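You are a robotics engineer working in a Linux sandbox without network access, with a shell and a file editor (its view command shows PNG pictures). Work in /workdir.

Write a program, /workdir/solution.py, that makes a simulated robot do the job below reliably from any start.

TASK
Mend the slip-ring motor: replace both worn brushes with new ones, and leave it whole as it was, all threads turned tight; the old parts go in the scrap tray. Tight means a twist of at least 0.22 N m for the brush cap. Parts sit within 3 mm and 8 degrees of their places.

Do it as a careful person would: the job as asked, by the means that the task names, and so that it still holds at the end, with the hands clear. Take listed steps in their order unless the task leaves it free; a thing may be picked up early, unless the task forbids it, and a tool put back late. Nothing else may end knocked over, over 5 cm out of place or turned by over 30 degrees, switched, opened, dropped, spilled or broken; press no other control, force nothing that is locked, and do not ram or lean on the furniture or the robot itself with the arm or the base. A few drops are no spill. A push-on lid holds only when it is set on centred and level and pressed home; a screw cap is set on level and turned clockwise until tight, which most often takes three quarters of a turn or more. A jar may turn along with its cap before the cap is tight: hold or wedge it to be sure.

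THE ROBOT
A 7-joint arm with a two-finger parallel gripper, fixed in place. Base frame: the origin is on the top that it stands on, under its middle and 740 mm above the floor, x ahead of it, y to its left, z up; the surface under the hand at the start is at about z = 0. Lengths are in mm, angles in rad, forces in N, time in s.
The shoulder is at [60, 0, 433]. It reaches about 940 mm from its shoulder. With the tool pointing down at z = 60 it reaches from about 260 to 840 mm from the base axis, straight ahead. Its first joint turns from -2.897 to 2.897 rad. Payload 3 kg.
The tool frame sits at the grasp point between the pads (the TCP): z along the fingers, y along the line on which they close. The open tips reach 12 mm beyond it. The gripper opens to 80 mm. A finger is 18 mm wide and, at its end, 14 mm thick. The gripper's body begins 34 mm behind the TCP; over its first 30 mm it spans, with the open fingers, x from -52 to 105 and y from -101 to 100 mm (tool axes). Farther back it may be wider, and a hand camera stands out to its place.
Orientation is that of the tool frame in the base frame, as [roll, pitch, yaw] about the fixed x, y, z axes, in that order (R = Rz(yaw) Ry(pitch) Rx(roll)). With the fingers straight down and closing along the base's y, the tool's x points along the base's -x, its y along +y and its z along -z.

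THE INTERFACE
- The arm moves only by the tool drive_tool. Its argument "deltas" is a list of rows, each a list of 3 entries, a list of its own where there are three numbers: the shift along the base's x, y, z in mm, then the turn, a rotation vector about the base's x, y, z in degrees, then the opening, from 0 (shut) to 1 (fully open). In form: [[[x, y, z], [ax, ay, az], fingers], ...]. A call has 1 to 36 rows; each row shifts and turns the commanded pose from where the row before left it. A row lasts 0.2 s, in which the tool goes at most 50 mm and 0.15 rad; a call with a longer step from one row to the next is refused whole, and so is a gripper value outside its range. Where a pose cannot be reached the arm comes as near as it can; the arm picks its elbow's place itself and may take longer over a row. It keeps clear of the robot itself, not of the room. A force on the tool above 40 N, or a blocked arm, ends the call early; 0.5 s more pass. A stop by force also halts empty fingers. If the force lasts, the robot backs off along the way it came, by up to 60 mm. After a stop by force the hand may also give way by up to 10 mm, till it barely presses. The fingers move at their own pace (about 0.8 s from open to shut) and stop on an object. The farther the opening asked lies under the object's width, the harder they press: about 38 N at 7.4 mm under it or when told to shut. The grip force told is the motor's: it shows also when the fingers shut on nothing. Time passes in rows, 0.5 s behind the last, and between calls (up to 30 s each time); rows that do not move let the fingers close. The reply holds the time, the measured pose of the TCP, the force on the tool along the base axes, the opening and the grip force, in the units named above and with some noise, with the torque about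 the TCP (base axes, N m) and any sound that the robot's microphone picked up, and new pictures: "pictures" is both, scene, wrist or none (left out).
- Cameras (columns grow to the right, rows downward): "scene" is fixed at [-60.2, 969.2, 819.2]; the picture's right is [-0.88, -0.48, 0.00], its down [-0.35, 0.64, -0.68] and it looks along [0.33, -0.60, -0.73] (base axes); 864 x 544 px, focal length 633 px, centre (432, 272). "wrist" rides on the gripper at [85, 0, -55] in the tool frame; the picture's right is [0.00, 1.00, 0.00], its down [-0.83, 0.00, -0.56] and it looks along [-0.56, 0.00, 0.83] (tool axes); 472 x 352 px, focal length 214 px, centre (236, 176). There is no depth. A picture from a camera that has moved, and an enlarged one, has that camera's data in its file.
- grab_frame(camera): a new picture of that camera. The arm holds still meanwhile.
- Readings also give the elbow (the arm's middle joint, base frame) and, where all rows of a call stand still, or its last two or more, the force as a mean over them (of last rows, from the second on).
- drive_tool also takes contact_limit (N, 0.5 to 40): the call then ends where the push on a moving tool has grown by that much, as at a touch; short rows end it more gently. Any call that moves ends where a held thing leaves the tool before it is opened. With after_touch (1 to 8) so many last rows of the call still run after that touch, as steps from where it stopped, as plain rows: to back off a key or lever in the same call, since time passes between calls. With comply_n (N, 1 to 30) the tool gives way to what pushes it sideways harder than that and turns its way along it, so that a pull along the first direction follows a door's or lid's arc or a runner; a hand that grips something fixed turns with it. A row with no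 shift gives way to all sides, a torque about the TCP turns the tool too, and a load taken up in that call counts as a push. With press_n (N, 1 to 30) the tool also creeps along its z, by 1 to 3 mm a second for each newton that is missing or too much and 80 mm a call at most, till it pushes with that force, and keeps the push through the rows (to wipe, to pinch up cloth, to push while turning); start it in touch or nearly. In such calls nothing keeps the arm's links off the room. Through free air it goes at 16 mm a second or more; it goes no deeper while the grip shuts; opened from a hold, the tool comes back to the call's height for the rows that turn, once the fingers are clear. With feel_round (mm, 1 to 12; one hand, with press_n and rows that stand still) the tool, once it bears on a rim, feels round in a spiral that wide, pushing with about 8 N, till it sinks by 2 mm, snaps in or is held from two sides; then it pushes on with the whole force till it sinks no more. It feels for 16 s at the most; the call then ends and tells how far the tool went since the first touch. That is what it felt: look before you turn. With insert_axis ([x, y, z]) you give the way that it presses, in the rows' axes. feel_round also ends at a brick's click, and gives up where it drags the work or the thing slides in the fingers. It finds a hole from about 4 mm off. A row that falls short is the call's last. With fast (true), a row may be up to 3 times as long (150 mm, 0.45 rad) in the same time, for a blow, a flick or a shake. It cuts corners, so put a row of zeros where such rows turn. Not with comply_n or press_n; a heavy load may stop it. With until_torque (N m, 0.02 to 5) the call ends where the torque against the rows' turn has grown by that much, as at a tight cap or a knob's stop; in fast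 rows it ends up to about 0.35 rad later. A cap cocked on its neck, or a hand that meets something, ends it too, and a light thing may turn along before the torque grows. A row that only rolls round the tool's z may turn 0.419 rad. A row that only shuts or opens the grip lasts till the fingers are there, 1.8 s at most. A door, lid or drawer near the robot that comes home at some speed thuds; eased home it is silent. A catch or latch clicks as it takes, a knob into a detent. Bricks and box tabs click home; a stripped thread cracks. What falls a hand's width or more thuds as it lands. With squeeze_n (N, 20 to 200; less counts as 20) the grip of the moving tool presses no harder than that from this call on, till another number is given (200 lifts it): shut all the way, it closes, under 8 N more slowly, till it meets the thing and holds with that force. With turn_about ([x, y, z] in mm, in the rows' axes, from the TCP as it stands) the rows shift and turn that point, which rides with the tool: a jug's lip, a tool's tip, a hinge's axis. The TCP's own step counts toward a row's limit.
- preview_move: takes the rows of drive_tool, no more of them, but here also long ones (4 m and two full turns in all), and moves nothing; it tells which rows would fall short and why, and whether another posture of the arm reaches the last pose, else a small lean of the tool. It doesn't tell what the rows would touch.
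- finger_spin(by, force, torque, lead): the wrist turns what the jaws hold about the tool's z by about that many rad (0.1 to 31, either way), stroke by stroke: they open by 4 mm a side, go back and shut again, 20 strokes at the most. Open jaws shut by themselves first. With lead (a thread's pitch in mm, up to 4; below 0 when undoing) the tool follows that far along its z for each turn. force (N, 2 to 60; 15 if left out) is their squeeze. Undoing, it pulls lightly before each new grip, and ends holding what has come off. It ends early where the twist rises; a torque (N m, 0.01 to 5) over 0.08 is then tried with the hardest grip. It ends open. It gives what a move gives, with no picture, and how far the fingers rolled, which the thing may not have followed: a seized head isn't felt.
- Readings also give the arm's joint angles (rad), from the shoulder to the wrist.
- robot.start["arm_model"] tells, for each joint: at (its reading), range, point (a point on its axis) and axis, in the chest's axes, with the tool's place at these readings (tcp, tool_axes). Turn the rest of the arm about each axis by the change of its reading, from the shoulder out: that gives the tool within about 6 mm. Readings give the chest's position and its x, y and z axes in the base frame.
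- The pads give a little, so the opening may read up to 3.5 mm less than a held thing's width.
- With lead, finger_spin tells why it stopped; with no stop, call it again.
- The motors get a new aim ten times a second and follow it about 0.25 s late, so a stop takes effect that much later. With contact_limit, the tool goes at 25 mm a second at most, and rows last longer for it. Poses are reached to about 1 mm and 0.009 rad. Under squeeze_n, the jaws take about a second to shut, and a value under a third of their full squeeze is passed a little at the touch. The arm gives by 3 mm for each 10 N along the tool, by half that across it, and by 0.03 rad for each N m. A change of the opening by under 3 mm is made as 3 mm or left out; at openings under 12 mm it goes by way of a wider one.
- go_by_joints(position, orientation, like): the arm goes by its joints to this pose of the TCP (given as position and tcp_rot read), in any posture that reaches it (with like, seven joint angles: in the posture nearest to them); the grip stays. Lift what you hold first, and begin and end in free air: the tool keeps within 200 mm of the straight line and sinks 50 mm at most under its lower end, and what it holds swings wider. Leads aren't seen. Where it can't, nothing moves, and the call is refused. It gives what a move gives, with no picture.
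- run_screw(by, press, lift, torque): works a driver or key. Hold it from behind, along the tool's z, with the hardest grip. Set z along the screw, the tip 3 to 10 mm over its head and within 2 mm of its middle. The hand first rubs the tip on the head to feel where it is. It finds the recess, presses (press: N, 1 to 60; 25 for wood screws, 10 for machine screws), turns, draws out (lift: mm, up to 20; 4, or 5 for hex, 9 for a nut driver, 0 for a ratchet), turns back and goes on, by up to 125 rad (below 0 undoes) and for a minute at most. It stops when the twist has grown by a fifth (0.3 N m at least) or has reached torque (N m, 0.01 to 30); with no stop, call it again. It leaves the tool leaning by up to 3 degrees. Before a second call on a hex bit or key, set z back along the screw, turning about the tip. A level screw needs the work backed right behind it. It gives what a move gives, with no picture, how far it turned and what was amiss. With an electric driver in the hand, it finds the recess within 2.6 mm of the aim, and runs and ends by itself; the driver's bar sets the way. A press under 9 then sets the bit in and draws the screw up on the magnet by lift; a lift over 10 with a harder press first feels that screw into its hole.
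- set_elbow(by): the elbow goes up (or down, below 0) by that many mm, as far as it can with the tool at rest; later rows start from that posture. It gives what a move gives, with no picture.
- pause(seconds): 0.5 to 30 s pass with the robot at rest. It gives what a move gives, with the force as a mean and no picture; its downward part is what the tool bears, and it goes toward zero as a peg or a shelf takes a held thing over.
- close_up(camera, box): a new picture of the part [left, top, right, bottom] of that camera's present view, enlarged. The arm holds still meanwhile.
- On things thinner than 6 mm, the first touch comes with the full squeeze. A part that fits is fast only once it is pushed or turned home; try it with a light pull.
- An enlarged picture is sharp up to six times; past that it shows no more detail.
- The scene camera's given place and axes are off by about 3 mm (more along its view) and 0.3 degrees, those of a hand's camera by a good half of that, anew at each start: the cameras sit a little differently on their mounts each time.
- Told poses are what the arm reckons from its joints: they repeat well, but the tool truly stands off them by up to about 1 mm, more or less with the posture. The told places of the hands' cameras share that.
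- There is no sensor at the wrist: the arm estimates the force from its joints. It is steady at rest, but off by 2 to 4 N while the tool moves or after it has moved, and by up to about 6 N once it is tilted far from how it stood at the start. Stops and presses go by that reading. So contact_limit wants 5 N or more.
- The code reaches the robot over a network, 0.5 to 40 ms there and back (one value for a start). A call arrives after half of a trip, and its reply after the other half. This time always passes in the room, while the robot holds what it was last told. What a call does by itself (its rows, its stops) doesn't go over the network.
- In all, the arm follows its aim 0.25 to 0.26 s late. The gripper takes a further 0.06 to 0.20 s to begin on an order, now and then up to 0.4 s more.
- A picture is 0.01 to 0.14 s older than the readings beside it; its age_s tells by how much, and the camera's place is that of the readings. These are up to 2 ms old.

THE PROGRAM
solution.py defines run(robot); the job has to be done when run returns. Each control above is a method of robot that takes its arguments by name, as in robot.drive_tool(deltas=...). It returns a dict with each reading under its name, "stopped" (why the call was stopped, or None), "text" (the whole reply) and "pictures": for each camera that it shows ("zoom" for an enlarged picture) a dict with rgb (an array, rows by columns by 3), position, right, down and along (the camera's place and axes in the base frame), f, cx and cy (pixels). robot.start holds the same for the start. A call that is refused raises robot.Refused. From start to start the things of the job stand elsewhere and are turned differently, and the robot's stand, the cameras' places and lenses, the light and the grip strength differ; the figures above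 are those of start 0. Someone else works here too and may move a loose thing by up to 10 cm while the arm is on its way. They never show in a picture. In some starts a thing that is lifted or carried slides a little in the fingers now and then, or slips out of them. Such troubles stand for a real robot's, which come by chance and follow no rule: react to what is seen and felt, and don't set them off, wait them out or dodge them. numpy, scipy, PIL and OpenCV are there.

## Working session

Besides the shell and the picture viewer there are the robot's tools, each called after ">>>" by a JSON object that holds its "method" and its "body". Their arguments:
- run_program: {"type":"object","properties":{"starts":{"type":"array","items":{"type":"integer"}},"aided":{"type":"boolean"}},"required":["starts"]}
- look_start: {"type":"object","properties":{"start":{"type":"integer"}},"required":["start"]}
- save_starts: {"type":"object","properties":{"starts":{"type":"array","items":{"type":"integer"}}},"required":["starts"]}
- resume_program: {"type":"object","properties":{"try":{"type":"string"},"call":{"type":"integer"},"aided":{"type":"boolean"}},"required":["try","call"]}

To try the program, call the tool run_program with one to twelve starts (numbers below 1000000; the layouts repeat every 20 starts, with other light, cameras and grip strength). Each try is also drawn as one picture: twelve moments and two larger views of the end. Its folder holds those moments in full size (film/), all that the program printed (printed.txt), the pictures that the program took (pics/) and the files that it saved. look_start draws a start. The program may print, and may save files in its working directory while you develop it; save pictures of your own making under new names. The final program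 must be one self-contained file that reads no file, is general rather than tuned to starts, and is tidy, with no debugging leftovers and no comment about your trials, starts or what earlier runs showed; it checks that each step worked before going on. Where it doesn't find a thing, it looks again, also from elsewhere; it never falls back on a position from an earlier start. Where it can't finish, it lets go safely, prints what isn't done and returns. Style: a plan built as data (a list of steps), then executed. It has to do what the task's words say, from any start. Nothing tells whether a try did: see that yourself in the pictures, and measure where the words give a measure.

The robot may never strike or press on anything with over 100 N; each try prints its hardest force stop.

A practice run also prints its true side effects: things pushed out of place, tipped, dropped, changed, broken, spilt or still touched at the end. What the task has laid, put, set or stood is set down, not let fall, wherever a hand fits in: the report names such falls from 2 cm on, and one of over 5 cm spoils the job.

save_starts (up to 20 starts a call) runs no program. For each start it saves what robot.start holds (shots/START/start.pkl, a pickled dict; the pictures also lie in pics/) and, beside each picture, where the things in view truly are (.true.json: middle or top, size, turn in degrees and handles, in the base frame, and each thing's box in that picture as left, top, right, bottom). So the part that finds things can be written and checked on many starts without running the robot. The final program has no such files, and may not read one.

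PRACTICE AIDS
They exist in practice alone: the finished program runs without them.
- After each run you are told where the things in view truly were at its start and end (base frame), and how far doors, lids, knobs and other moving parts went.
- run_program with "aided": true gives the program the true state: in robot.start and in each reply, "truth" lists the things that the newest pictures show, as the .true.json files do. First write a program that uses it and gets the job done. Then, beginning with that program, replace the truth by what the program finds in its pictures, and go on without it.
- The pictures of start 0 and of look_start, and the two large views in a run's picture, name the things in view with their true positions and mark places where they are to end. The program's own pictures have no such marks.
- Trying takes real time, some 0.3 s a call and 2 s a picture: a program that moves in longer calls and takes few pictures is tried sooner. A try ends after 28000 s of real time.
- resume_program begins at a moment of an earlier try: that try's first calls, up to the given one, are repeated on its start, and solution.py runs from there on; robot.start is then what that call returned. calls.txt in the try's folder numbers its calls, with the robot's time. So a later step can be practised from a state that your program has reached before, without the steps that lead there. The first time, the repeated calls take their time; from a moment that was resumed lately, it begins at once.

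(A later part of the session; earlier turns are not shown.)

```bash
cd /workdir; cat dev/p1_head.py dev/p2_vision.py
```

```text
"""Change both brushes of the slip-ring motor.

Lengths are in mm, angles in rad. Things are found by their colours and then placed exactly by fitting
their edges in enlarged pictures of the hand camera, which is first calibrated on the fingers.
"""
import collections
import contextlib
import itertools

import cv2
import numpy as np
from scipy import ndimage
from scipy.spatial.transform import Rotation

X, Y, Z = np.eye(3)
NOTHING = np.zeros((0, 3))

# The arm.
STAND_PLATE, TRUNK_RADIUS = ((-205, -135, 0), (145, 220, 105)), 95.0
JOINT_MARGINS, LEAST_BEND = (0.1, 0.1, 0.1, 0.03, 0.1, 0.1), 0.8
ROLL_MIDDLE, ROLL_REACH, ELBOW_DRIFT, WRIST_DRIFT = -0.78, 2.65, 0.6, 1.2
TURNING_HEIGHT = 215.0      # lower down the wrist is nearly straight, and a long turn of the tool can flip it
ALL_ROUND, MOST_ROWS = np.arange(12) * np.pi / 6, 36

# The hand, in tool axes.
CAMERA_PLACE, CAMERA_AIM = (85.0, 0.0, -55.0), (0.0, 0.0, 70.0)
FULL_OPENING = 80.0
FINGER_TIP, FINGER_HALF_WIDTH, FINGER_THICKNESS = 12.0, 9.0, 14.0
PAD_FRONT, PAD_TOP = 9.2, -6.35
PAD_SEAM_FRONT, PAD_SEAM_TOP = 9.2, 7.9     # how far behind the pad's face it meets the white finger

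# The parts. The motor's frame lies on the bench under the cap, with x towards the shaft.
CAP_RADIUS, CAP_HEIGHT, CAP_CHAMFER, CAP_SEATED_TOP, THREAD_PITCH = 27.0, 33.0, 2.0, 152.0, 2.0
HOLDER_RADIUS, HOLDER_TOP, THREAD_START = 22.0, 130.0, 124.5
SLOTS, SLOT_THICKNESS, SLOT_WIDTH, SLOT_CHAMFER = (-10.0, 10.0), 10.5, 16.5, 1.0
MOTOR_AXIS_HEIGHT = 66.0
MOTOR_DRUMS = ((-43, 50, 41), (48, 184, 61), (184, 218, 8))     # from x, to x, radius
MOTOR_FEET = (58, -78, 0), (165, 78, 20)
WALL_DISTANCE = 340.0       # the back wall and its ledge are farther than this from the motor's axis
BRUSH_THICKNESS, BRUSH_WIDTH, BRUSH_LENGTH, HEAD_HEIGHT, BEVEL = 10.0, 16.0, 46.0, 10.0, 0.4
NEW_CARBON, WORN_CARBON, CARBON_PLAY = 24.0, 12.0, 0.2
BRUSH_TOP_IN_MOTOR, BRUSH_TOP_IN_RACK, CLUTTER_HEIGHT = 148.0, 50.0, 65.0
TRAY_SIZE, TRAY_RIM, TRAY_FLOOR, TRAY_WALL = (120.0, 100.0), 40.0, 6.0, 4.0
LEAFLET_WIDTH, LEAFLET_HEIGHT, LEAFLET_LEAN, LEAFLET_DEPTH = 425.0, 262.0, 145.0, 195.0
CAP_GRIP_DEPTH, BRUSH_GRIP_DEPTH = 11.0, 3.0     # of the TCP under a part's top
LYING_GRIP_TILT, BENCH_TILTS = np.radians(38), np.radians([-30, -22, -12, 0, 15, 28, 36, 43, 50, 56])

ATTEMPTS = 8


class Trouble(Exception):
    """A step did not work out."""


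class NoWay(Trouble):
    """The hand has no room at a place, or the arm does not reach it."""


# ---------------------------------------------------------------- geometry

def unit(v):
    return v / np.linalg.norm(v, axis=-1, keepdims=True)


def wrap(angle):
    return (angle + np.pi) % (2 * np.pi) - np.pi


def turn(rotation_vector):
    return Rotation.from_rotvec(rotation_vector).as_matrix()


def heading_of(v):
    return np.arctan2(v[1], v[0])


def at_height(point, z):
    return np.array([point[0], point[1], z])


def grid(*axes):
    return np.stack(np.meshgrid(*axes, indexing="ij"), -1).reshape(-1, len(axes)).astype(float)


def hanging(heading, tilt=0.0):
    """Axes with z down and x at the heading; a tilt swings z towards the heading and raises x."""
    return turn(Z * heading) @ np.diag([1.0, -1.0, -1.0]) @ turn(Y * tilt)


class Pose:
    """A frame: origin p, and axes as the columns of R."""

    def __init__(self, p, R=np.eye(3)):
        self.p, self.R = np.array(p, float), R

    def __call__(self, points):
        return np.asarray(points, float) @ self.R.T + self.p

    def __matmul__(self, other):
        return Pose(self(other.p), self.R @ other.R)

    def inverse(self):
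        return Pose(-self.p @ self.R, self.R.T)

    def shifted(self, by):
        return Pose(self.p + by, self.R)

    def turn_to(self, other):
        return Rotation.from_matrix(other.R @ self.R.T).as_rotvec()

    @property
    def heading(self):
        """The heading of x, also where a hanging frame is tilted about its y."""
        return heading_of(np.cross(self.R[:, 1], Z * np.sign(self.R[2, 2])))


def blend(start, end, share):
    return Pose(start.p + share * (end.p - start.p), turn(share * start.turn_to(end)) @ start.R)


def on_bench(point, heading):
    return Pose(at_height(point, 0), turn(Z * heading))


def box_distance(points, low, high):
    outside = np.maximum(np.asarray(low) - points, points - np.asarray(high))
    return np.linalg.norm(np.maximum(outside, 0), axis=-1) + np.minimum(outside.max(-1), 0)


def cylinder_distance(radial, along, radius, start, end):
    return box_distance(np.stack([radial, along], -1), (-radius, start), (radius, end))


# ---------------------------------------------------------------- pictures

BENCH_RED, BENCH_BLUE = -0.52, -0.19
COLOURS = {
    "bench": lambda red, blue, level: (red < -0.3) & (red + blue < -0.45),
    "motor": lambda red, blue, level: (red + blue > -0.42) & (blue - red > 0.16) & (red < -0.08),
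    "tray": lambda red, blue, level: (red > 0.65) & (blue > -0.45),
    "brass": lambda red, blue, level: (red > -0.2) & (red < 0.45) & (blue < -0.6),
    "rust": lambda red, blue, level: (red > 0.05) & (red < 0.5) & (blue < -0.12) & (blue > -0.55),
    "rust in the tray": lambda red, blue, level: (red > 0.05) & (red < 0.65) & (blue < -0.12) & (blue > -0.55),
    "white": lambda red, blue, level: (np.hypot(red, blue) < 0.19) & (level > 1.45),
    "carbon": lambda red, blue, level: (np.hypot(red + 0.04, blue) < 0.17) & (level < 1.25),
    "black": lambda red, blue, level: (np.hypot(red + 0.04, blue) < 0.17) & (level < 0.9),
}


def log_ratios(rgb):
    """Brightness, and the logarithms of red and of blue over green."""
    smooth = cv2.GaussianBlur(rgb.astype(np.float32), (0, 0), 0.8) + 4
    return smooth.mean(2), np.log(smooth[..., 0] / smooth[..., 1]), np.log(smooth[..., 2] / smooth[..., 1])


def camera_pose(picture):
    axes = np.array([picture["right"], picture["down"], picture["along"]], float)
    return Pose(picture["position"], Rotation.from_matrix(axes.T).as_matrix())


class View:
    """A picture with its camera. Colours and brightness are measured against those of the green bench."""

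    def __init__(self, picture, camera):
        self.rgb = picture["rgb"].astype(np.float32)
        self.eye, self.axes = camera.p, camera.R.T
        self.focal = picture["f"]
        self.centre = np.array([picture["cx"], picture["cy"]]) - 0.5
        self.size = np.array(self.rgb.shape[1::-1])
        self.blind = np.zeros(self.rgb.shape[:2], np.uint8)
        self.level, self.red, self.blue = log_ratios(self.rgb)
        bench = self.mask("bench")
        if bench.mean() > 0.03:
            self.red += BENCH_RED - np.median(self.red[bench])
            self.blue += BENCH_BLUE - np.median(self.blue[bench])
        self.level /= np.median(self.level[bench] if bench.mean() > 0.03 else self.level)

    def cover(self, points):
        """Disregard what shows within the outline of these points."""
        cv2.fillConvexPoly(self.blind, cv2.convexHull(np.rint(self.project(points)).astype(np.int32)), 1)

    def project(self, points):
        local = (np.asarray(points, float) - self.eye) @ self.axes.T
        return self.centre + self.focal * local[..., :2] / np.maximum(local[..., 2:], 1e-3)

    def on_level(self, pixels, z):
        """Where the rays through these pixels meet the height z."""
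        rays = (np.asarray(pixels, float) - self.centre) / self.focal @ self.axes[:2] + self.axes[2]
        return self.eye + rays * (z - self.eye[2]) / np.minimum(rays[..., 2:], -1e-3)

    def contains(self, pixels, margin=0):
        return ((pixels >= margin) & (pixels <= self.size - 1 - margin)).all(-1)

    def sample(self, image, points, outside=0.0):
        """The image's values where these points show."""
        pixels = self.project(points)
        column, row = np.moveaxis(np.rint(np.clip(pixels, 0, self.size - 1)).astype(int), -1, 0)
        return np.where(self.contains(pixels) & (self.blind[row, column] == 0), image[row, column], outside)

    def mask(self, colour):
        """Where a colour of the table shows; "a|b" is either, "not a" the rest."""
        if colour.startswith("not "):
            return ~self.mask(colour[4:])
        return np.any([COLOURS[name](self.red, self.blue, self.level) for name in colour.split("|")], 0)


# ---------------------------------------------------------------- edge fitting
# A shape maps the eye's place in a thing's frame to its visible edges: rows of point and tangent.

def line(start, end, count):
    start, end = np.array(start, float), np.array(end, float)
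    along = (np.arange(count)[:, None] + 0.5) / count
    return np.hstack([start + along * (end - start), np.tile(unit(end - start), (count, 1))])


def circle(radius, z, count=72):
    a = np.arange(count) * 2 * np.pi / count
    c, s, zero = np.cos(a), np.sin(a), np.zeros(count)
    return np.stack([radius * c, radius * s, zero + z, -s, c, zero], 1)


def unhidden(edges, eye, boxes):
    """The edges that none of the boxes (low corner, high corner) hides."""
    points = edges[:, :3]
    ray = unit(eye - points) + 1e-9
    seen = np.ones(len(edges), bool)
    for low, high in boxes:
        a, b = (np.asarray(low) - points) / ray, (np.asarray(high) - points) / ray
        seen &= np.maximum(a, b).min(1) < np.maximum(np.minimum(a, b).max(1), 0) + 0.05
    return edges[seen]


def box_edges(low, high, spacing=1.2):
    edges = []
    for axis in range(3):
        for corner in itertools.product(*[(low[i],) if i == axis else (low[i], high[i]) for i in range(3)]):
            start, way = np.array(corner, float), np.eye(3)[axis]
            length = high[axis] - low[axis]
            edges.append(line(start + way, start + way * (length - 1), min(12, int(length / spacing))))
    return np.vstack(edges)


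def finger_shape(gap):
    def shape(eye):
        edges = []
        for side in (-1, 1):
            front, top = side * (gap / 2 + PAD_SEAM_FRONT), side * (gap / 2 + PAD_SEAM_TOP)
            edges += [line((PAD_FRONT, front, PAD_TOP + 2), (PAD_FRONT, front, 8), 16),
                      line((PAD_FRONT - 2, top, PAD_TOP), (2 - PAD_FRONT, top, PAD_TOP), 16)]
        return np.vstack(edges)
    return shape


def cap_shape(eye):
    """The cap's outline. Its frame lies in the middle of its top, with z towards the open end."""
    reach = np.hypot(eye[0], eye[1])
    edges = []
    for z, end_seen in ((CAP_CHAMFER, eye[2] < 0), (CAP_HEIGHT, eye[2] > CAP_HEIGHT)):
        rim = circle(CAP_RADIUS, z)
        edges.append(rim[(rim[:, :2] @ eye[:2] > CAP_RADIUS ** 2) != end_seen])
    if reach > CAP_RADIUS:
        for angle in heading_of(eye) + np.arccos(CAP_RADIUS / reach) * np.array([-1, 1]):
            foot = CAP_RADIUS * np.array([np.cos(angle), np.sin(angle), 0])
            edges.append(line(foot + 2 * Z, foot + (CAP_HEIGHT - 2) * Z, 8))
    return np.vstack(edges)


def holder_shape(eye):
    """The holder's rim and the chamfers of its slots. Its frame lies in the middle of its top."""
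    rim = circle(HOLDER_RADIUS, 0)
    edges = [rim[rim[:, :2] @ unit(eye)[:2] < HOLDER_RADIUS / 5]]
    for side, (out, z) in itertools.product((-1, 1), ((0, -SLOT_CHAMFER), (SLOT_CHAMFER, 0))):
        y = side * (SLOT_WIDTH / 2 + out)
        edges.append(line((-18, y, z), (18, y, z), 16))
        for slot in SLOTS:
            x = slot + side * (SLOT_THICKNESS / 2 + out)
            if out or side * (x - eye[0]) > -0.5 * eye[2]:
                edges.append(line((x, -7, z), (x, 7, z), 8))
    return np.vstack(edges)


def brush_shape(carbon_length, hidden_by=()):
    """A brush's head and carbon. Its frame lies in the middle of the head's top, with z towards the carbon."""
    half = np.array([BRUSH_THICKNESS, BRUSH_WIDTH]) / 2
    boxes = [(np.r_[-half, BEVEL], np.r_[half, HEAD_HEIGHT]),
             (np.r_[CARBON_PLAY - half, BRUSH_LENGTH - carbon_length], np.r_[half - CARBON_PLAY, BRUSH_LENGTH - 2 * BEVEL])]
    edges = np.vstack([box_edges(*box) for box in boxes])
    spring = ((-4, -4, HEAD_HEIGHT), (4, 4, BRUSH_LENGTH - carbon_length))
    return lambda eye: unhidden(edges, eye, [*boxes, spring, *hidden_by])


def contrast(view, pixels, normals, reach):
    """How sharply the colour changes at each half pixel across each edge point, on a scale from 0 to 1."""
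    steps = np.arange(-reach - 0.5, reach + 0.6, 0.5)
    image = cv2.GaussianBlur(view.rgb, (0, 0), 1.0)
    across = pixels[:, None] + steps[:, None] * normals[:, None]
    tangents = normals[:, None, ::-1] * [1, -1]
    colours = np.mean([cv2.remap(image, (across + k * tangents).astype(np.float32), None, cv2.INTER_LINEAR,
                                 borderMode=cv2.BORDER_REPLICATE) for k in (-2, 0, 2)], 0)
    change = colours[:, 2:] - colours[:, :-2]
    grey = change.mean(2, keepdims=True)
    strength = np.linalg.norm(grey + 2 * (change - grey), axis=2)
    level = ndimage.uniform_filter1d(colours.mean(2), 41, axis=1, mode="nearest")[:, 1:-1]
    strength /= level + 20
    return strength / (strength + 0.08)


def fit_edges(views, shape, pose, moves):
    """Shift and turn the pose within the moves (rows of shift and rotation vector) till its edges match.

    Returns the pose and the share of the edge points that lie on an edge of the pictures.
    """
    moves = np.array(moves, float)
    random = np.random.default_rng(0)
    share = 0.0
    for spread in (1.0, 0.5, 0.2, 0, 0, 0):
        seen = []
        for view in views:
            edges = shape(pose.inverse()(view.eye))
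            points, tangents = pose(edges[:, :3]), edges[:, 3:] @ pose.R.T
            inside = view.contains(view.project(points), 4)
            points, tangents = points[inside], tangents[inside]
            pixels = view.project(points)
            normals = unit(view.project(points + 0.1 * tangents) - pixels)[:, ::-1] * [1, -1]
            flow = moves[:, None, :3] + np.cross(moves[:, None, 3:], points - pose.p)
            slopes = ((view.project(points + 0.01 * flow) - pixels) * normals).sum(2).T * 100
            if len(points):
                seen.append((view, pixels, normals, slopes))
        if not seen:
            return pose, 0.0
        slopes = np.vstack([item[3] for item in seen])
        reach = int(np.clip(spread * np.abs(slopes).sum(1).max(), 3, 120))
        profiles = np.vstack([contrast(*item[:3], reach) for item in seen])
        rows = np.arange(len(slopes))
        if spread:
            blur = max(1.0, spread * np.linalg.norm(slopes, axis=1).mean() / 6)
            profiles = ndimage.gaussian_filter1d(profiles, blur, axis=1)
            step = np.zeros(len(moves))
            for scale, count in ((1, 8000), (0.3, 1500), (0.1, 500)):
                trials = np.clip(step + scale * spread * random.uniform(-1, 1, (count, len(moves))), -spread, spread)
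                index = np.clip(np.rint(2 * (trials @ slopes.T + reach)).astype(int), 0, 4 * reach)
                step = trials[profiles[rows, index].mean(1).argmax()]
        else:
            peak = profiles[:, 1:-1].argmax(1) + 1
            before, best, after = (profiles[rows, peak + k] for k in (-1, 0, 1))
            sharp = (best >= np.maximum(before, after)) & (best > 0.25)
            offset = (peak + np.clip(0.5 * (before - after) / (before - 2 * best + after - 1e-9), -1, 1)) / 2 - reach
            step = np.zeros(len(moves))
            for _ in range(5):
                weight = sharp * best / (1 + (offset - slopes @ step) ** 2)
                step = np.linalg.solve(slopes.T * weight @ slopes + 20 * np.eye(len(moves)), slopes.T * weight @ offset)
            share = np.mean(sharp & (np.abs(offset - slopes @ step) < 2))
        move = step @ moves
        pose = Pose(pose.p + move[:3], turn(move[3:]) @ pose.R)
    return pose, share


def shifts(*vectors):
    return [np.r_[v, 0, 0, 0] for v in vectors]


def turns(*vectors):
    return [np.r_[0, 0, 0, v] for v in vectors]


def upright(reach, height=0.0, heading=0.0):
    """The moves of a thing that stays upright."""
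    return shifts(reach * X, reach * Y, height * Z) + turns(heading * Z)
```

```bash
cd /workdir; cat dev/p3_find.py
```

```text
# ---------------------------------------------------------------- rough search by colour
# A template lists colours, each with the points of the thing's frame that should show it and the share of
# them that is enough.

def outline(low, high, z, spacing):
    points = grid(*[np.linspace(a, b, int((b - a) / spacing) + 2) for a, b in zip(low, high)], [z])
    return points[(np.isclose(points[:, :2], low) | np.isclose(points[:, :2], high)).any(1)]


def motor_template():
    shell = [(x, (radius - 3) * np.cos(a), MOTOR_AXIS_HEIGHT + (radius - 3) * np.sin(a))
             for start, end, radius in MOTOR_DRUMS[:2] for x in np.linspace(start + 12, end - 16, 4)
             for a in np.radians([0, 45, 90, 135, 180, 225, 315]) if abs(x) > 30 or np.sin(a) < 0.5]
    shell += list(grid(np.linspace(MOTOR_FEET[0][0] + 5, MOTOR_FEET[1][0] - 5, 4), [-72, 72], [6]))
    cap = np.vstack([circle(CAP_RADIUS - 3, CAP_SEATED_TOP - depth, 8)[:, :3] for depth in (2, 28)])
    return [("motor", np.array(shell), 1), ("black", cap, 1), ("bench", outline((-100, -120), (250, 120), 0, 40), 0.45)]


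def leaflet_template():
    """The leaflet's frame lies in the middle of its front edge, with y towards its back."""
    slope = np.hypot(LEAFLET_LEAN, LEAFLET_HEIGHT)
    face = np.array([X, [0, LEAFLET_LEAN / slope, LEAFLET_HEIGHT / slope], 0 * Z])
    inner, outer = (outline((-LEAFLET_WIDTH / 2 - margin, -margin), (LEAFLET_WIDTH / 2 + margin, slope + margin), 0, 35)
                    for margin in (-7, 9))
    middle = grid(np.linspace(-0.4, 0.4, 9) * LEAFLET_WIDTH, np.linspace(0.1, 0.7, 6) * slope, [0])
    return [("white", inner @ face, 1), ("bench", outer[outer[:, 1] < 0.6 * slope] @ face, 1),
            ("motor|black", middle @ face, 0.15), ("white", middle @ face, 0.4)]


def tray_template():
    half = np.array(TRAY_SIZE) / 2
    rims = [outline(margin - half, half - margin, z, 15) for z, margin in ((TRAY_RIM - 1, 2), (2, 5))]
    return [("tray", np.vstack(rims), 1)]


def rack_template():
    head = grid([-3.5, 0, 3.5], [-6.5, 0, 6.5], BRUSH_TOP_IN_RACK - np.array([1, 8]))
    return [("brass", head, 1), ("not brass", circle(22, BRUSH_TOP_IN_RACK, 12)[:, :3], 0.7)]


def cap_template():
    solid = [circle(radius, z, 12)[:, :3] for radius in (12, CAP_RADIUS - 2) for z in (1, CAP_HEIGHT - 1)]
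    return [("black", np.vstack(solid), 0.9), ("not black", circle(CAP_RADIUS + 7, CAP_HEIGHT / 2, 24)[:, :3], 1)]


def brush_template(head_colour, carbon_length):
    head = grid([-4, 0, 4], [-7, 0, 7], [1, HEAD_HEIGHT - 1])
    carbon = grid([-3.8, 3.8], [-6.8, 0, 6.8], BRUSH_LENGTH - np.linspace(1, carbon_length - 1, 4))
    return [(head_colour, head, 1), ("carbon|" + head_colour, carbon, 1), ("carbon", carbon, 0.4)]


def search(view, template, around, reach, step, count=1):
    """The best places of a template within reach of a point: a list of score (0 to 1) and pose."""
    images = [view.mask(colour).astype(np.float32) for colour, _, _ in template]

    def scores(trials):
        cos, sin = np.cos(trials[:, 2:]), np.sin(trials[:, 2:])
        total = 1.0
        for image, (_, points, enough) in zip(images, template):
            x, y, z = points.T
            placed = np.stack([trials[:, :1] + cos * x - sin * y, trials[:, 1:2] + sin * x + cos * y, 0 * cos + z], -1)
            total = total * np.minimum(view.sample(image, placed, 0.3 * enough).mean(1) / enough, 1)
        return total ** (1 / len(images))

    steps = np.array([step, step, np.pi / 8])
    offsets = np.arange(-reach, reach + 1, step)
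    places = grid(offsets + around[0], offsets + around[1], [0])
    places = places[view.sample(ndimage.maximum_filter(images[0], 61), places + Z * template[0][1][:, 2].mean()) > 0]
    if not len(places):
        return [(0.0, on_bench(around, 0))]
    trials = (places[:, None] + grid([0], [0], np.arange(-np.pi, np.pi, steps[2]))).reshape(-1, 3)
    rough = np.concatenate([scores(part) for part in np.array_split(trials, len(trials) // 5000 + 1)])
    nearby = grid(*[np.linspace(-1, 1, 7)] * 3) * steps
    found = []
    for _ in range(12 * count):
        best = trials[rough.argmax()]
        rough[(np.abs(trials - best) < 2.1 * steps).all(1)] = 0
        for scale in (1, 0.6, 0.3, 0.15):
            fine = scores(best + scale * nearby)
            best = best + scale * nearby[fine > fine.max() - 0.005].mean(0)
        found.append((fine.max(), on_bench(best, best[2])))
    distinct = []
    for score, pose in sorted(found, key=lambda item: -item[0]):
        if all(np.linalg.norm(pose.p - other.p) > 4 * step for _, other in distinct):
            distinct.append((score, pose))
    return distinct[:count]


def agreement(views, template):
    """A function that tells how well the colours suit a template, from 0 to 1, for many origins and axes at once."""
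    masks = [[view.mask(colour) for view in views] for colour, _, _ in template]

    def scores(origins, axes):
        total = 1.0
        for images, (_, points, enough) in zip(masks, template):
            placed = origins[..., None, :] + points @ np.swapaxes(axes, -1, -2)
            shown = np.mean([view.sample(image, placed, 0.3) for view, image in zip(views, images)], 0)
            total = total * np.clip((shown * (placed[..., 2] > -1.5)).mean(-1) / enough, 0.02, 1)
        return total ** (1 / len(template))
    return scores


def match(views, template, ray):
    """The pose in space that suits a template best, with its first colour near a point of the ray: score and pose."""
    random, count, suits = np.random.default_rng(0), 5000, agreement(views, template)
    colour, middle = template[0][0], template[0][1].mean(0)
    starts = random.choice(ray, count) + random.normal(0, 2.5, (count, 3))
    core = starts[:, None] + grid(*[[-3, 0, 3]] * 3)
    inside = np.mean([view.sample(view.mask(colour), core, 0.3) for view in views], (0, 2))

    def climb():
        places = random.choice(starts[inside >= 0.8 * inside.max()], count)
        axes = Rotation.from_quat(random.normal(size=(count, 4))).as_matrix()
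        for spread in 0.8 ** np.arange(10):
            places = places + spread * random.normal(0, 2, (count, 3))
            axes = turn(spread * random.normal(0, 0.25, (count, 3))) @ axes
            scores = suits(places - axes @ middle, axes)
            best = np.argsort(-scores)[np.arange(count) % 120]
            places, axes = places[best], axes[best]
        return scores.max(), Pose(places[0] - axes[0] @ middle, axes[0])

    return max((climb() for _ in range(2)), key=lambda found: found[0])


# ---------------------------------------------------------------- the loose parts

def extent(pose, radius, *heights):
    return pose(np.vstack([circle(radius, z, 16)[:, :3] for z in heights]))


def cap_rests(_):
    return [hanging(0)] + [hanging(heading, np.pi / 2) for heading in ALL_ROUND[:6]]


def brush_rests(axes):
    lying = hanging(heading_of(axes[:, 2]), np.pi / 2)
    return [hanging(heading) for heading in np.arange(4) * np.pi / 4] + [lying, lying @ turn(np.pi / 2 * Z)]


class Part:
    """A kind of loose part: how it looks, the ways it rests on a level top, and the things on which it hardly lies."""

    def __init__(self, name, template, area, shape, outline, rests, never_on=(), seldom_on=()):
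        self.name, self.template, self.area, self.shape = name, template, area, shape
        self.outline, self.rests = outline, rests
        self.never_on, self.seldom_on = ("stand", "wall", "leaflet", *never_on), seldom_on

    def place(self, views, rough):
        """The pose whose edges fit best, at rest or else leaning, and the share of the edges that fit."""
        pivot = self.template[0][1].mean(0)

        def fit(axes, moves, favour):
            pose, share = fit_edges(views, lambda eye: self.shape(eye + pivot) - np.r_[pivot, 0 * Z], Pose(rough(pivot), axes), moves)
            return pose @ Pose(-pivot), share + favour

        reach = np.ptp(self.outline[:, 0]) / 10 + 2
        fits = [fit(axes, upright(reach, 1.8 * reach, 0.4), 0) for axes in self.rests(rough.R)]
        fits += [fit(rough.R @ turn(roll * Z), shifts(*(0.7 * reach * np.eye(3))) + turns(*(0.2 * np.eye(3))), -0.1)
                 for roll in (0, np.pi / 2)]
        suits = agreement(views, self.template)
        return max(fits, key=lambda found: found[1] + suits(found[0].p, found[0].R))


BRUSH_OUTLINE = grid([-1, 1], [-1, 1], np.linspace(0, 2, 5)) * (BRUSH_THICKNESS, BRUSH_WIDTH, BRUSH_LENGTH) / 2
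CAP = Part("cap", cap_template(), 2400, cap_shape, extent(Pose(0 * Z), CAP_RADIUS, 0, CAP_HEIGHT), cap_rests)
NEW_BRUSH = Part("new brush", brush_template("brass", NEW_CARBON), 220, brush_shape(NEW_CARBON),
                 BRUSH_OUTLINE, brush_rests, seldom_on=("holder",))
WORN_BRUSH = Part("worn brush", brush_template("rust", WORN_CARBON), 220, brush_shape(WORN_CARBON),
                  BRUSH_OUTLINE, brush_rests, never_on=("holder", "tray"))
```

```bash
cd /workdir; cat dev/p4_arm.py dev/p5_bench.py
```

```text
# ---------------------------------------------------------------- the arm

def lean_and_heading(pose):
    """A hanging frame as the rotation vector that leans it from upright, and its heading before that."""
    axis = np.cross(-Z, pose.R[:, 2])
    lean = axis / (np.linalg.norm(axis) + 1e-12) * np.arctan2(np.linalg.norm(axis), -pose.R[2, 2])
    return lean, heading_of(turn(-lean) @ pose.R[:, 0])


def roll_at(pose):
    """About where the last joint stands with the tool at this pose."""
    return ROLL_MIDDLE + wrap(np.pi + heading_of(pose.p) - lean_and_heading(pose)[1] - ROLL_MIDDLE)


def way_between(start, end, step, roll):
    """Poses from start to end, a row apart at most, and where the last joint then stands if it began at roll."""
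    (lean, heading), (end_lean, end_heading) = lean_and_heading(start), lean_and_heading(end)
    swing, sweep = wrap(end_heading - heading), wrap(heading_of(end.p) - heading_of(start.p))
    if abs(swing) + abs(sweep) > 0.3:
        swing += 2 * np.pi * np.round((roll + sweep - swing - ROLL_MIDDLE) / (2 * np.pi))
    angle = abs(swing) + np.linalg.norm(end_lean - lean)
    count = int(max(np.linalg.norm(end.p - start.p) / step, angle / 0.14)) + 1
    poses = [Pose(start.p + t * (end.p - start.p), turn(lean + t * (end_lean - lean)) @ hanging(heading + t * swing))
             for t in np.arange(1, count + 1) / count]
    return poses, roll + sweep - swing


def hand_points():
    """Points on the gripper's body, the block on its back, the hand camera and the wrist."""
    across = np.linspace(-101, 101, 11)
    return np.vstack([grid([-21, 21], across, [-34, -62]), grid([-30, 30], across, [-95]),
                      grid([-52], [-16, 16], [-44, -62, -80]),
                      *[grid([x], [-16, 16], [z]) for x, z in ((55, -75), (76, -55), (96, -44), (110, -66))],
                      grid([-25, 55], [-88], [-130]),
                      *[circle(radius, z, 10)[:, :3] for radius, z in ((48, -110), (55, -145), (72, -175), (72, -210))]])


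def finger_points(gap):
    offsets = gap / 2 + np.array([0, FINGER_THICKNESS])
    return np.vstack([grid([-FINGER_HALF_WIDTH, FINGER_HALF_WIDTH], np.r_[offsets, -offsets], [FINGER_TIP, -6]),
                      grid([-11, 11], [-offsets[1] - 10, offsets[1] + 10], [-22])])


class Joints:
    """The arm's kinematics."""

    def __init__(self, start):
        model = start["arm_model"]
        chest = Pose(start["chest position"], np.transpose(start["chest axes"]))
        self.angles, self.limits = np.array(model["at"]), np.array(model["range"])
        self.points, self.axes = chest(model["point"]), np.array(model["axis"]) @ chest.R.T
        self.tool = chest @ Pose(model["tcp"], np.transpose(model["tool_axes"]))

    def radius(self, points):
        """How far points lie from the first joint's axis."""
        return np.hypot(*(points - self.points[0]).T[:2])

    def forward(self, angles):
        """The tool's pose, and a point on each joint's axis and that axis."""
        link, points, axes = Pose(0 * Z), [], []
        for point, axis, rotation in zip(self.points, self.axes, turn(self.axes * (angles - self.angles)[:, None])):
            points.append(link(point))
            axes.append(link.R @ axis)
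            link = link @ Pose(point - rotation @ point, rotation)
        return link @ self.tool, np.array(points), np.array(axes)

    def posture(self, target):
        """The angles that reach a pose with the elbow straight up, or None if the first six cannot or hardly can."""
        angles = np.array([heading_of(target.p - self.points[0]), 0.3, 0, 2.0, 0, 0.9, roll_at(target)])
        free = np.arange(7) != 2
        for _ in range(30):
            tool, points, axes = self.forward(angles)
            miss = np.r_[target.p - tool.p, 300 * tool.turn_to(target)]
            if np.linalg.norm(miss) < 0.5:
                room = np.minimum(angles - self.limits[:, 0], self.limits[:, 1] - angles)
                return angles if (room[:6] > JOINT_MARGINS).all() and angles[3] > LEAST_BEND else None
            slopes = np.hstack([np.cross(axes, tool.p - points), 300 * axes])[free]
            step = np.linalg.solve(slopes @ slopes.T + 100 * np.eye(6), slopes @ miss)
            angles[free] += step / max(1, np.abs(step).max() / 0.4)
        return None

    def strain(self, target):
        """How far the wrist is twisted beyond its ease at a pose; infinite where the arm does not reach it."""
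        angles = self.posture(target)
        if angles is None or abs(angles[6] - ROLL_MIDDLE) > ROLL_REACH:
            return np.inf
        return max(abs(angles[4]) - WRIST_DRIFT, 0)

    def within_reach(self, target):
        """The pose, leaning to or from the robot as far as the arm needs to get there."""
        axis = np.cross(unit(at_height(target.p - self.points[0], 0)), Z)
        poses = (Pose(target.p, turn(np.radians(lean) * axis) @ target.R) for lean in sorted(range(-32, 33, 4), key=abs))
        return next((pose for pose in poses if self.posture(pose) is not None), target)


class Arm:
    """Moves the tool, works the fingers and takes pictures."""

    def __init__(self, robot):
        self.robot, self.reply, self.joints = robot, robot.start, Joints(robot.start)
        self.aim, self.opening = self.pose, FULL_OPENING
        self.held, self.held_width, self.load = None, 0.0, NOTHING      # a part, and its outline in tool axes
        self.left = collections.defaultdict(list)       # where each kind of part was left, latest first
        along = unit(np.subtract(CAMERA_AIM, CAMERA_PLACE))
        self.mount = Pose(CAMERA_PLACE, np.array([Y, np.cross(along, Y), along]).T)

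    @property
    def pose(self):
        return Pose(self.reply["position"], Rotation.from_euler("xyz", self.reply["tcp_rot"]).as_matrix())

    @property
    def gap(self):
        return self.reply["finger_gap"]

    @property
    def releasing_gap(self):
        return 1.3 * self.gap + 6

    @property
    def roll(self):
        """What roll_at tells of the present pose, in the winding that the last joint is really in."""
        joint = self.reply["joint angles"][6]
        return joint + wrap(roll_at(self.pose) - joint)

    @property
    def body(self):
        """Points on the hand and on what it holds, in tool axes."""
        return np.vstack([hand_points(), finger_points(self.gap), self.load])

    @property
    def twisted(self):
        """Whether elbow or wrist has drifted far from the usual posture for this pose."""
        usual = self.joints.posture(self.aim)
        drift = np.abs(np.subtract(self.reply["joint angles"], 0 if usual is None else usual))
        return drift[2] > ELBOW_DRIFT or drift[4] > WRIST_DRIFT

    def call(self, control, **arguments):
        """Use a control and tell why it stopped, if it did."""
        reply = getattr(self.robot, control)(**arguments)
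        self.reply = {**self.reply, **reply}
        return reply["stopped"] or ""

    def drive(self, poses, **options):
        """Run the rows that lead from the first of these poses through the others. Returns whether a touch ended them."""
        rows = [[(b.p - a.p).tolist(), np.degrees(a.turn_to(b)).tolist(), self.opening / FULL_OPENING]
                for a, b in zip(poses, poses[1:])]
        stopped, end = self.call("drive_tool", deltas=rows, **options), poses[-1]
        self.aim = self.pose if stopped else end
        if self.held and ("left the tool" in stopped or abs(self.gap - self.held_width) > 5):
            self.part_with_load()
            raise Trouble("the part slipped out of the fingers")
        if "as much as was asked" in stopped:
            way = unit(end.p - poses[0].p + 1e-9)
            self.aim = end.shifted(way * ((self.pose.p - end.p) @ way))
            return True
        if stopped and "feel_round" not in options:
            raise Trouble(stopped)
        if np.linalg.norm(self.pose.p - self.aim.p) > 8 or np.linalg.norm(self.pose.turn_to(self.aim)) > 0.08:
            self.aim = self.pose
            raise NoWay("the arm does not reach its aim")
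        return False

    def move(self, *targets, step=40.0, rest=0, **options):
        """Go through the targets. Returns whether a touch ended the move."""
        poses, roll = [self.aim], self.roll
        for target in targets:
            way, roll = way_between(poses[-1], target, step, roll)
            poses += way
        poses += poses[-1:] * rest
        touched = any(self.drive(poses[first:first + MOST_ROWS + 1], **options) for first in range(0, len(poses) - 1, MOST_ROWS))
        if targets and not options:
            self.aim = blend(self.aim, self.pose, 0.3)      # the arm's own aim is not told and drifts from the one kept here
        return touched

    def shift(self, by, step=15.0, **options):
        return self.move(self.aim.shifted(by), step=step, **options)

    def feel(self, by, force, step=3.0):
        """Shift slowly so far or till a touch. Returns whether it was a touch."""
        return self.shift(by, step=step, contact_limit=force)

    def feel_to(self, target, slack):
        """Go slowly to a pose or till a light touch. Returns how far short of the pose a touch came, or 0.

        The force reading wanders as the arm moves, so a touch that comes more than the slack short is felt again.
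        """
        for _ in range(3):
            touched = self.move(target, step=3, contact_limit=6)
            short = np.linalg.norm(target.p - self.pose.p) if touched else 0.0
            if short < slack:
                break
        return short

    def touch_down(self, expected):
        """Sink to a hard touch that is expected with the tool at this height. Returns how far above it the tool stops."""
        if not self.feel((expected + 4 - self.aim.p[2]) * Z, 9):
            self.feel(-10 * Z, 9, step=0.8)
        return self.pose.p[2] - expected

    def take_posture(self, pose, angles):
        with contextlib.suppress(self.robot.Refused):
            self.call("go_by_joints", position=pose.p.tolist(), like=angles.tolist(),
                      orientation=Rotation.from_matrix(pose.R).as_euler("xyz").tolist())
        self.aim = self.pose

    def spin(self, by, **options):
        """Turn what is held until the wrist stops by itself. Returns why, and how far it rolled."""
        part, start, rolled = self.held, self.aim, 0.0
        self.held = None
        for _ in range(ATTEMPTS):
            stopped = self.call("finger_spin", by=by - rolled, lead=np.sign(by) * THREAD_PITCH, **options)
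            self.aim, rolled = self.pose, rolled + np.sign(by) * abs(self.reply["fingers rolled"])
            if "force on the tool" in stopped:      # one finger met the part early: take it anew by its middle
                self.opening = FULL_OPENING
                self.move(rest=3)
                self.move(Pose(at_height(start.p, self.aim.p[2]), start.R), rest=1)
            elif stopped or abs(by - rolled) < 0.5:
                break
        self.held, self.opening = part, 0.0
        if "still held" not in stopped:
            self.opening = self.gap
            self.part_with_load()
        return stopped, abs(rolled)

    def part_with_load(self):
        if self.held:
            self.left[self.held].insert(0, self.pose(self.load.mean(0)))
        self.held, self.load = None, NOTHING

    def open(self, gap):
        self.opening = min(gap, FULL_OPENING)
        self.part_with_load()
        self.move(rest=3)

    def grip(self, part, pose, force=40.0):
        """Shut the fingers on a part that lies at this pose."""
        load = (self.pose.inverse() @ pose)(part.outline)
        self.opening = 0.0
        try:
            self.move(rest=3, squeeze_n=force)
        except Trouble:     # the first finger to touch a fixed part can halt them both
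            self.move(rest=3)
        if not 0.6 * np.ptp(part.outline, axis=0).min() < self.gap < np.ptp(load[:, 1]) + 8:
            raise Trouble(f"the fingers missed the {part.name}")
        self.held, self.held_width, self.load = part, self.gap, load

    def view(self, picture, camera):
        if camera == "scene":
            return View(picture, camera_pose(picture))
        view, half = View(picture, self.pose @ self.mount), self.gap / 2
        for side in (-1, 1):
            view.cover(self.pose(np.vstack([grid([-11, 11], side * (half + np.array([-1, 16])), [14, -8]),
                                            grid([-18, 18], side * (half + np.array([10, 36])), [-34])])))
        if self.held:
            view.cover(self.pose(1.2 * self.load))
        return view

    def look(self, camera="wrist"):
        self.call("grab_frame", camera=camera)
        return self.view(self.reply["pictures"][camera], camera)

    def look_at(self, points, margin=8):
        """An enlarged picture by the hand camera that takes in these points."""
        whole = self.view(self.robot.start["pictures"]["wrist"], "wrist")
        pixels = np.clip(whole.project(points), 0, whole.size)
        size = whole.size * np.clip(((np.ptp(pixels, axis=0) + 2 * margin) / whole.size).max(), 1 / 6, 1)
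        corner = np.clip((pixels.min(0) + pixels.max(0) - size) / 2, 0, whole.size - size)
        self.call("close_up", camera="wrist", box=np.rint(np.r_[corner, corner + size]).astype(int).tolist())
        return self.view(self.reply["pictures"]["zoom"], "wrist")

    def calibrate(self):
        """Shift the hand camera's place till the seams between dark pads and white fingers show where they are."""
        tool, shape = self.pose, finger_shape(self.gap)
        seams, trials = shape(None)[::3, :3], grid(*[np.arange(-12, 12.1, 0.8)] * 3)
        view, outward = View(self.robot.start["pictures"]["wrist"], tool @ self.mount), np.sign(seams * Y)
        steps = [np.subtract(*(view.sample(np.log(view.level), tool(trials[:, None] + seams + side * outward))
                               for side in (width, -width))) for width in (0.5, 1.5)]
        self.mount = self.mount.shifted(-trials[np.clip(steps, -0.5, 0.5).mean((0, 2)).argmax()])
        for _ in range(3):
            views = [self.look_at(tool(seams[side * seams[:, 1] > 0]), 20) for side in (-1, 1)]
            fingers, share = fit_edges(views, shape, tool, shifts(*tool.R.T))
            self.mount = self.mount.shifted(-tool.inverse()(fingers.p))
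            if share > 0.7 and np.linalg.norm(fingers.p - tool.p) < 0.4:
                return
        raise Trouble("the fingers are not seen clearly")


# ---------------------------------------------------------------- the bench and getting about on it

class Bench:
    """What is known of the things on the bench, and moves and looks that keep clear of them."""

    AXIS = np.arange(-900, 901, 10)

    def __init__(self, arm):
        self.arm = arm
        self.motor = self.leaflet = self.tray = self.cap = self.bare_around = None
        self.failed_grasps, self.failed_searches = [], 0

    def gaps(self, points):
        """How far each point is from the bench and from each large thing on it."""
        trunk = self.arm.joints.radius(points) - TRUNK_RADIUS
        gaps = {"bench": points[:, 2], "stand": np.minimum(box_distance(points, *STAND_PLATE), trunk)}
        if self.motor:
            x, y, z = (local := self.motor.inverse()(points)).T
            drums = [cylinder_distance(np.hypot(y, z - MOTOR_AXIS_HEIGHT), x, radius, start, end)
                     for start, end, radius in MOTOR_DRUMS]
            gaps["motor"] = np.min([*drums, box_distance(local, *MOTOR_FEET)], 0)
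            gaps["holder"] = cylinder_distance(np.hypot(x, y), z, CAP_RADIUS, MOTOR_AXIS_HEIGHT, CAP_SEATED_TOP)
            gaps["wall"] = y + WALL_DISTANCE
        if self.leaflet:
            local = self.leaflet.inverse()(points)
            block = box_distance(local, (-LEAFLET_WIDTH / 2, 0, 0), (LEAFLET_WIDTH / 2, LEAFLET_DEPTH, LEAFLET_HEIGHT))
            gaps["leaflet"] = np.maximum(block, local @ unit(np.array([0, -LEAFLET_HEIGHT, LEAFLET_LEAN])))
        if self.tray:
            half = np.array(TRAY_SIZE) / 2
            gaps["tray"] = box_distance(self.tray.inverse()(points), np.r_[-half, 0], np.r_[half, TRAY_RIM])
        if self.cap is not None:
            gaps["cap"] = cylinder_distance(np.hypot(*(points - self.cap).T[:2]), points[:, 2], CAP_RADIUS, 0, CAP_HEIGHT)
        return gaps

    def distance(self, points):
        return np.min(list(self.gaps(points).values()), 0)

    def map_bare(self, views):
        """Note, for each place on the bench, how far around it the bench is bare."""
        points = grid(self.AXIS, self.AXIS, [0])
        bare = np.any([view.sample(view.mask("bench"), points) for view in views], 0)
        bare = ndimage.median_filter(bare.reshape(len(self.AXIS), -1), 3)
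        self.bare_around = 10 * ndimage.distance_transform_edt(np.pad(bare, 1))[1:-1, 1:-1]

    def room(self, points):
        cells = np.rint((np.clip(points[..., :2], self.AXIS[0], self.AXIS[-1]) - self.AXIS[0]) / 10).astype(int)
        return self.bare_around[cells[..., 0], cells[..., 1]]

    def free_places(self, taken):
        """Spots of bare bench in easy reach and off the places taken; first those as wide as the hand and near the motor."""
        points = grid(self.AXIS, self.AXIS, [0])
        room = np.min([self.room(points), *[np.hypot(*(points - place).T[:2]) - CAP_RADIUS for place in taken]], 0)
        reach = self.arm.joints.radius(points)
        worth = np.minimum(room, 140) - 0.1 * np.linalg.norm(points - self.motor.p, axis=1)
        usable = (reach > 360) & (reach < 620) & (room > 50)
        if not usable.any():
            raise Trouble("there is no free place on the bench")
        return points[usable][np.argsort(-worth[usable])]

    def check(self, pose):
        """For the tool at a pose: the room around the hand, whether it is low over clutter, and the arm's strain."""
        hand = pose(hand_points())
        room = self.distance(hand).min()
        return room, (self.room(hand[hand[:, 2] < 45]) < 15).any(), self.arm.joints.strain(pose) if room > 1 else np.inf

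    def suits(self, pose, enough=10.0):
        room, over_clutter, strain = self.check(pose)
        return room > enough and strain < np.inf and not over_clutter

    def easiest(self, poses, enough=25.0, costs=0.0):
        """Of these tool poses, one that the arm reaches and that has room for the hand, with little turning."""
        totals = np.zeros(len(poses)) + costs
        for index, pose in enumerate(poses):
            room, over_clutter, strain = self.check(pose)
            totals[index] += max(enough - room, 0) + 100 * (room < 4) + 20 * over_clutter
            totals[index] += 20 * strain + abs(roll_at(pose) - self.arm.roll)
        if totals.min() == np.inf:
            raise NoWay("the hand cannot get there")
        return poses[totals.argmin()]

    def passable(self, poses):
        swept = np.vstack([pose(self.arm.body) for pose in poses])
        return self.distance(swept).min() > 15 and swept[:, 2].min() > CLUTTER_HEIGHT

    def leg(self, start, end):
        return [self.arm.joints.within_reach(pose) for pose in way_between(start, end, 33, self.arm.roll)[0]]

    def swing_over(self, goal):
        """Go by the joints to the usual posture over a pose, as high up as the tool's straying needs."""
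        arm, joints = self.arm, self.arm.joints
        with contextlib.suppress(NoWay):
            arm.move(*self.leg(arm.aim, arm.aim.shifted(max(TURNING_HEIGHT - arm.aim.p[2], 0) * Z)))
        angles = np.array(arm.reply["joint angles"])
        for height in max(goal.p[2], TURNING_HEIGHT / 2) + np.arange(0, 350, 25):
            wanted = joints.posture(joints.within_reach(Pose(at_height(goal.p, height), goal.R)))
            if wanted is not None:
                wanted[6] = np.clip(wanted[6], ROLL_MIDDLE - ROLL_REACH, ROLL_MIDDLE + ROLL_REACH)
                way = [joints.forward(angles + share * (wanted - angles))[0] for share in np.linspace(0.05, 1, 20)]
                if self.passable(way):
                    return arm.take_posture(way[-1], wanted)

    def go_across(self, target):
        """Go up as far as needed, across, and down to the target."""
        arm = self.arm
        start, long_turn = arm.aim, abs(roll_at(target) - arm.roll) > 1.8
        lowest = max(start.p[2], target.p[2], TURNING_HEIGHT * long_turn)
        for height in np.arange(lowest, max(lowest, LEAFLET_HEIGHT + 80) + 15, 15):
            over = [Pose(at_height(pose.p, height), pose.R) for pose in (start, target)]
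            across = self.leg(*over)
            if self.passable(across):
                break
        arm.move(*self.leg(start, over[0]), *across, *self.leg(over[1], target)[:-1], target, rest=1)

    def travel(self, target):
        """Go to the target, first bringing elbow and wrist back from where the rows let them drift."""
        arm = self.arm
        if arm.twisted:
            arm.call("set_elbow", by=200)
        if arm.twisted:
            self.swing_over(Pose(at_height(arm.aim.p, max(arm.aim.p[2], TURNING_HEIGHT)), arm.aim.R))
        try:
            self.go_across(target)
        except NoWay:
            self.swing_over(target)
            self.go_across(target)

    def hover(self, point, headings=ALL_ROUND, back=0.0, costs=0.0):
        """Bring the tool over a point, or so far back from it that the camera looks more steeply down on it."""
        body, poses = self.arm.body, []
        for heading in headings:
            for rise in range(0, 250, 10):
                pose = self.arm.joints.within_reach(Pose(point + turn(Z * heading) @ (-back, 0, rise), hanging(heading)))
                if self.distance(pose(body)).min() > 15:
                    break
            poses.append(pose)
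        self.travel(self.easiest(poses, enough=15, costs=costs + np.array([pose.p[2] / 10 for pose in poses])))

    def overlook(self, point):
        """Look out over a point from high up, with the camera on the robot's side."""
        way = unit(at_height(point, 0))
        place = way * np.clip(point @ way - 130, 340, 480) + 420 * Z
        self.arm.move(Pose(place, hanging(heading_of(-way))), rest=1)
        return self.arm.look()

    def lookouts(self, places):
        """Views from over these places and then round about the motor; after each failed search they face another way."""
        about = [self.motor([70 + 270 * np.cos(angle), 40 + 210 * np.sin(angle), 0]) for angle in ALL_ROUND[[3, 5, 1, 7, 11, 9]]]
        for place in [*places, *about]:
            facing = heading_of(place - self.motor.p) + (self.failed_searches - 1) * np.pi / 2
            try:
                self.hover(at_height(place, 200), back=10, costs=10 * self.failed_searches * np.abs(wrap(ALL_ROUND - facing)))
            except NoWay:
                continue
            yield self.arm.look(), place
        self.failed_searches += 1

    def find_tray(self):
        for view, place in self.lookouts([self.tray.p]):
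            score, tray = search(view, tray_template(), place, 240, 12)[0]
            if score > 0.85:
                self.tray, self.failed_searches = tray, 0
                return view
        raise Trouble("the scrap tray is not found")

    def spots(self, view, part):
        """For each blob that may be such a part, the points of its ray where it may lie, close to what bears it."""
        mask = ndimage.binary_opening(view.mask(part.template[0][0]) & (view.blind == 0), np.ones((2, 2)))
        labels, count = ndimage.label(mask)
        not_on = part.never_on + (() if self.failed_searches else part.seldom_on)
        for label in range(1, count + 1):
            pixels = np.argwhere(labels == label)[:, ::-1]
            ray = view.on_level(pixels.mean(0), np.arange(210, 1, -2.0)[:, None])
            hit = np.argmax(self.distance(ray) < 3)
            gaps, way = self.gaps(ray[hit:hit + 1]), ray[hit] - view.eye
            area = len(pixels) * (way @ view.axes[2] / view.focal) ** 2
            in_plain_view = view.contains(pixels, 1).all() and unit(way)[2] < -0.55
            if in_plain_view and 0.25 < area / part.area < 4 and min(gaps, key=gaps.get) not in not_on:
                yield ray[max(hit - 28, 0):hit + 20]

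    def look_from_two_sides(self, points):
        """Two enlarged pictures of these points, with nothing large in the way if that can be."""
        arm, middle, views = self.arm, points.mean(0), []
        rays = [np.linspace(middle, middle + turn(Z * heading) @ (60, 0, 140), 15)[3:] for heading in ALL_ROUND]
        costs = np.array([2.0 * max(15 - self.distance(ray).min(), 0) for ray in rays])
        for _ in range(2):
            self.hover(middle + 85 * Z, back=25, costs=costs)
            views.append(arm.look_at(points))
            costs += 60 * np.maximum(2 - np.abs(wrap(ALL_ROUND - arm.pose.heading)), 0)
        return views

    def find(self, part, places, fitted=()):
        """Look for a loose part, whichever way it lies, but not for those fitted. Returns its pose and the pictures of it."""
        tried = []
        for view, place in self.lookouts(places):
            for ray in sorted(self.spots(view, part), key=lambda ray: np.hypot(*(ray.mean(0) - place)[:2])):
                if sum(np.linalg.norm(ray[-1] - other) < 25 for other in tried) < 2:
                    tried.append(ray[-1])
                    with contextlib.suppress(NoWay):
                        views = self.look_from_two_sides(np.vstack([extent(Pose(end), 45, 0) for end in ray[[0, -1]]]))
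                        score, rough = match([view, *views], part.template, ray)
                        pose, share = part.place(views, rough)
                        if score > 0.68 and share > 0.42 and all(np.linalg.norm(pose.p - seat.p) > 10 for seat in fitted):
                            self.failed_searches = 0
                            return pose, views
        raise Trouble(f"the {part.name} is not found")

    def pick(self, part, pose, grasps, costs=0.0):
        """Grip a part by the easiest of the grasps, avoiding those that have failed."""
        def opening(grasp):
            x, y, _ = np.abs((grasp.inverse() @ pose)(part.outline)).T
            return min(2.5 * y[x < x.min() + 2 * FINGER_HALF_WIDTH].max() + 11, FULL_OPENING)

        def handicap(grasp):
            if self.gaps(grasp(finger_points(opening(grasp))))["motor"].min() < 0:
                return np.inf
            return 60 * sum(np.linalg.norm(grasp.p - other.p) < 10 and abs(grasp.R[:, 1] @ other.R[:, 1]) > 0.96
                            for other in self.failed_grasps)

        arm, grasp = self.arm, self.easiest(grasps, costs=np.add(costs, [handicap(grasp) for grasp in grasps]))
        self.failed_grasps.append(grasp)
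        arm.open(opening(grasp))
        way, back = grasp.R[:, 2], FINGER_TIP + 12 - (grasp.inverse() @ pose)(part.outline)[:, 2].min()
        ready = grasp.shifted(-back * way)
        self.travel(arm.joints.within_reach(ready.shifted(max(CLUTTER_HEIGHT - ready(arm.body)[:, 2].min(), 10) * Z)))
        if arm.move(ready, step=5, contact_limit=12) or arm.feel_to(grasp, 4) > 4:
            raise Trouble(f"the fingers do not pass the {part.name}")
        arm.grip(part, pose)
        self.failed_grasps.pop()

    def resting(self, spot, axes):
        """The tool's pose with these axes and what it holds set down over a spot."""
        load, fingers = self.arm.load @ axes.T, finger_points(self.arm.gap) @ axes.T
        return Pose(spot - at_height(load.mean(0), min(load[:, 2].min(), fingers[:, 2].min())), axes)

    def put(self, spot, axes):
        self.set_down([self.resting(spot, each) for each in axes])

    def set_down(self, poses, above=30.0):
        """Lower what is held till it rests, with the tool at the easiest of these poses; let go and draw back."""
        arm, down = self.arm, self.easiest(poses, enough=40)
        self.travel(down.shifted(above * Z))
        short = arm.feel_to(down.shifted(-12 * Z), 17)
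        if not short:
            raise Trouble(f"the {arm.held.name} does not come to rest")
        if short > 30:
            raise Trouble(f"something is in the way of the {arm.held.name}")
        arm.open(arm.releasing_gap)
        arm.shift(-45 * down.R[:, 2])
```

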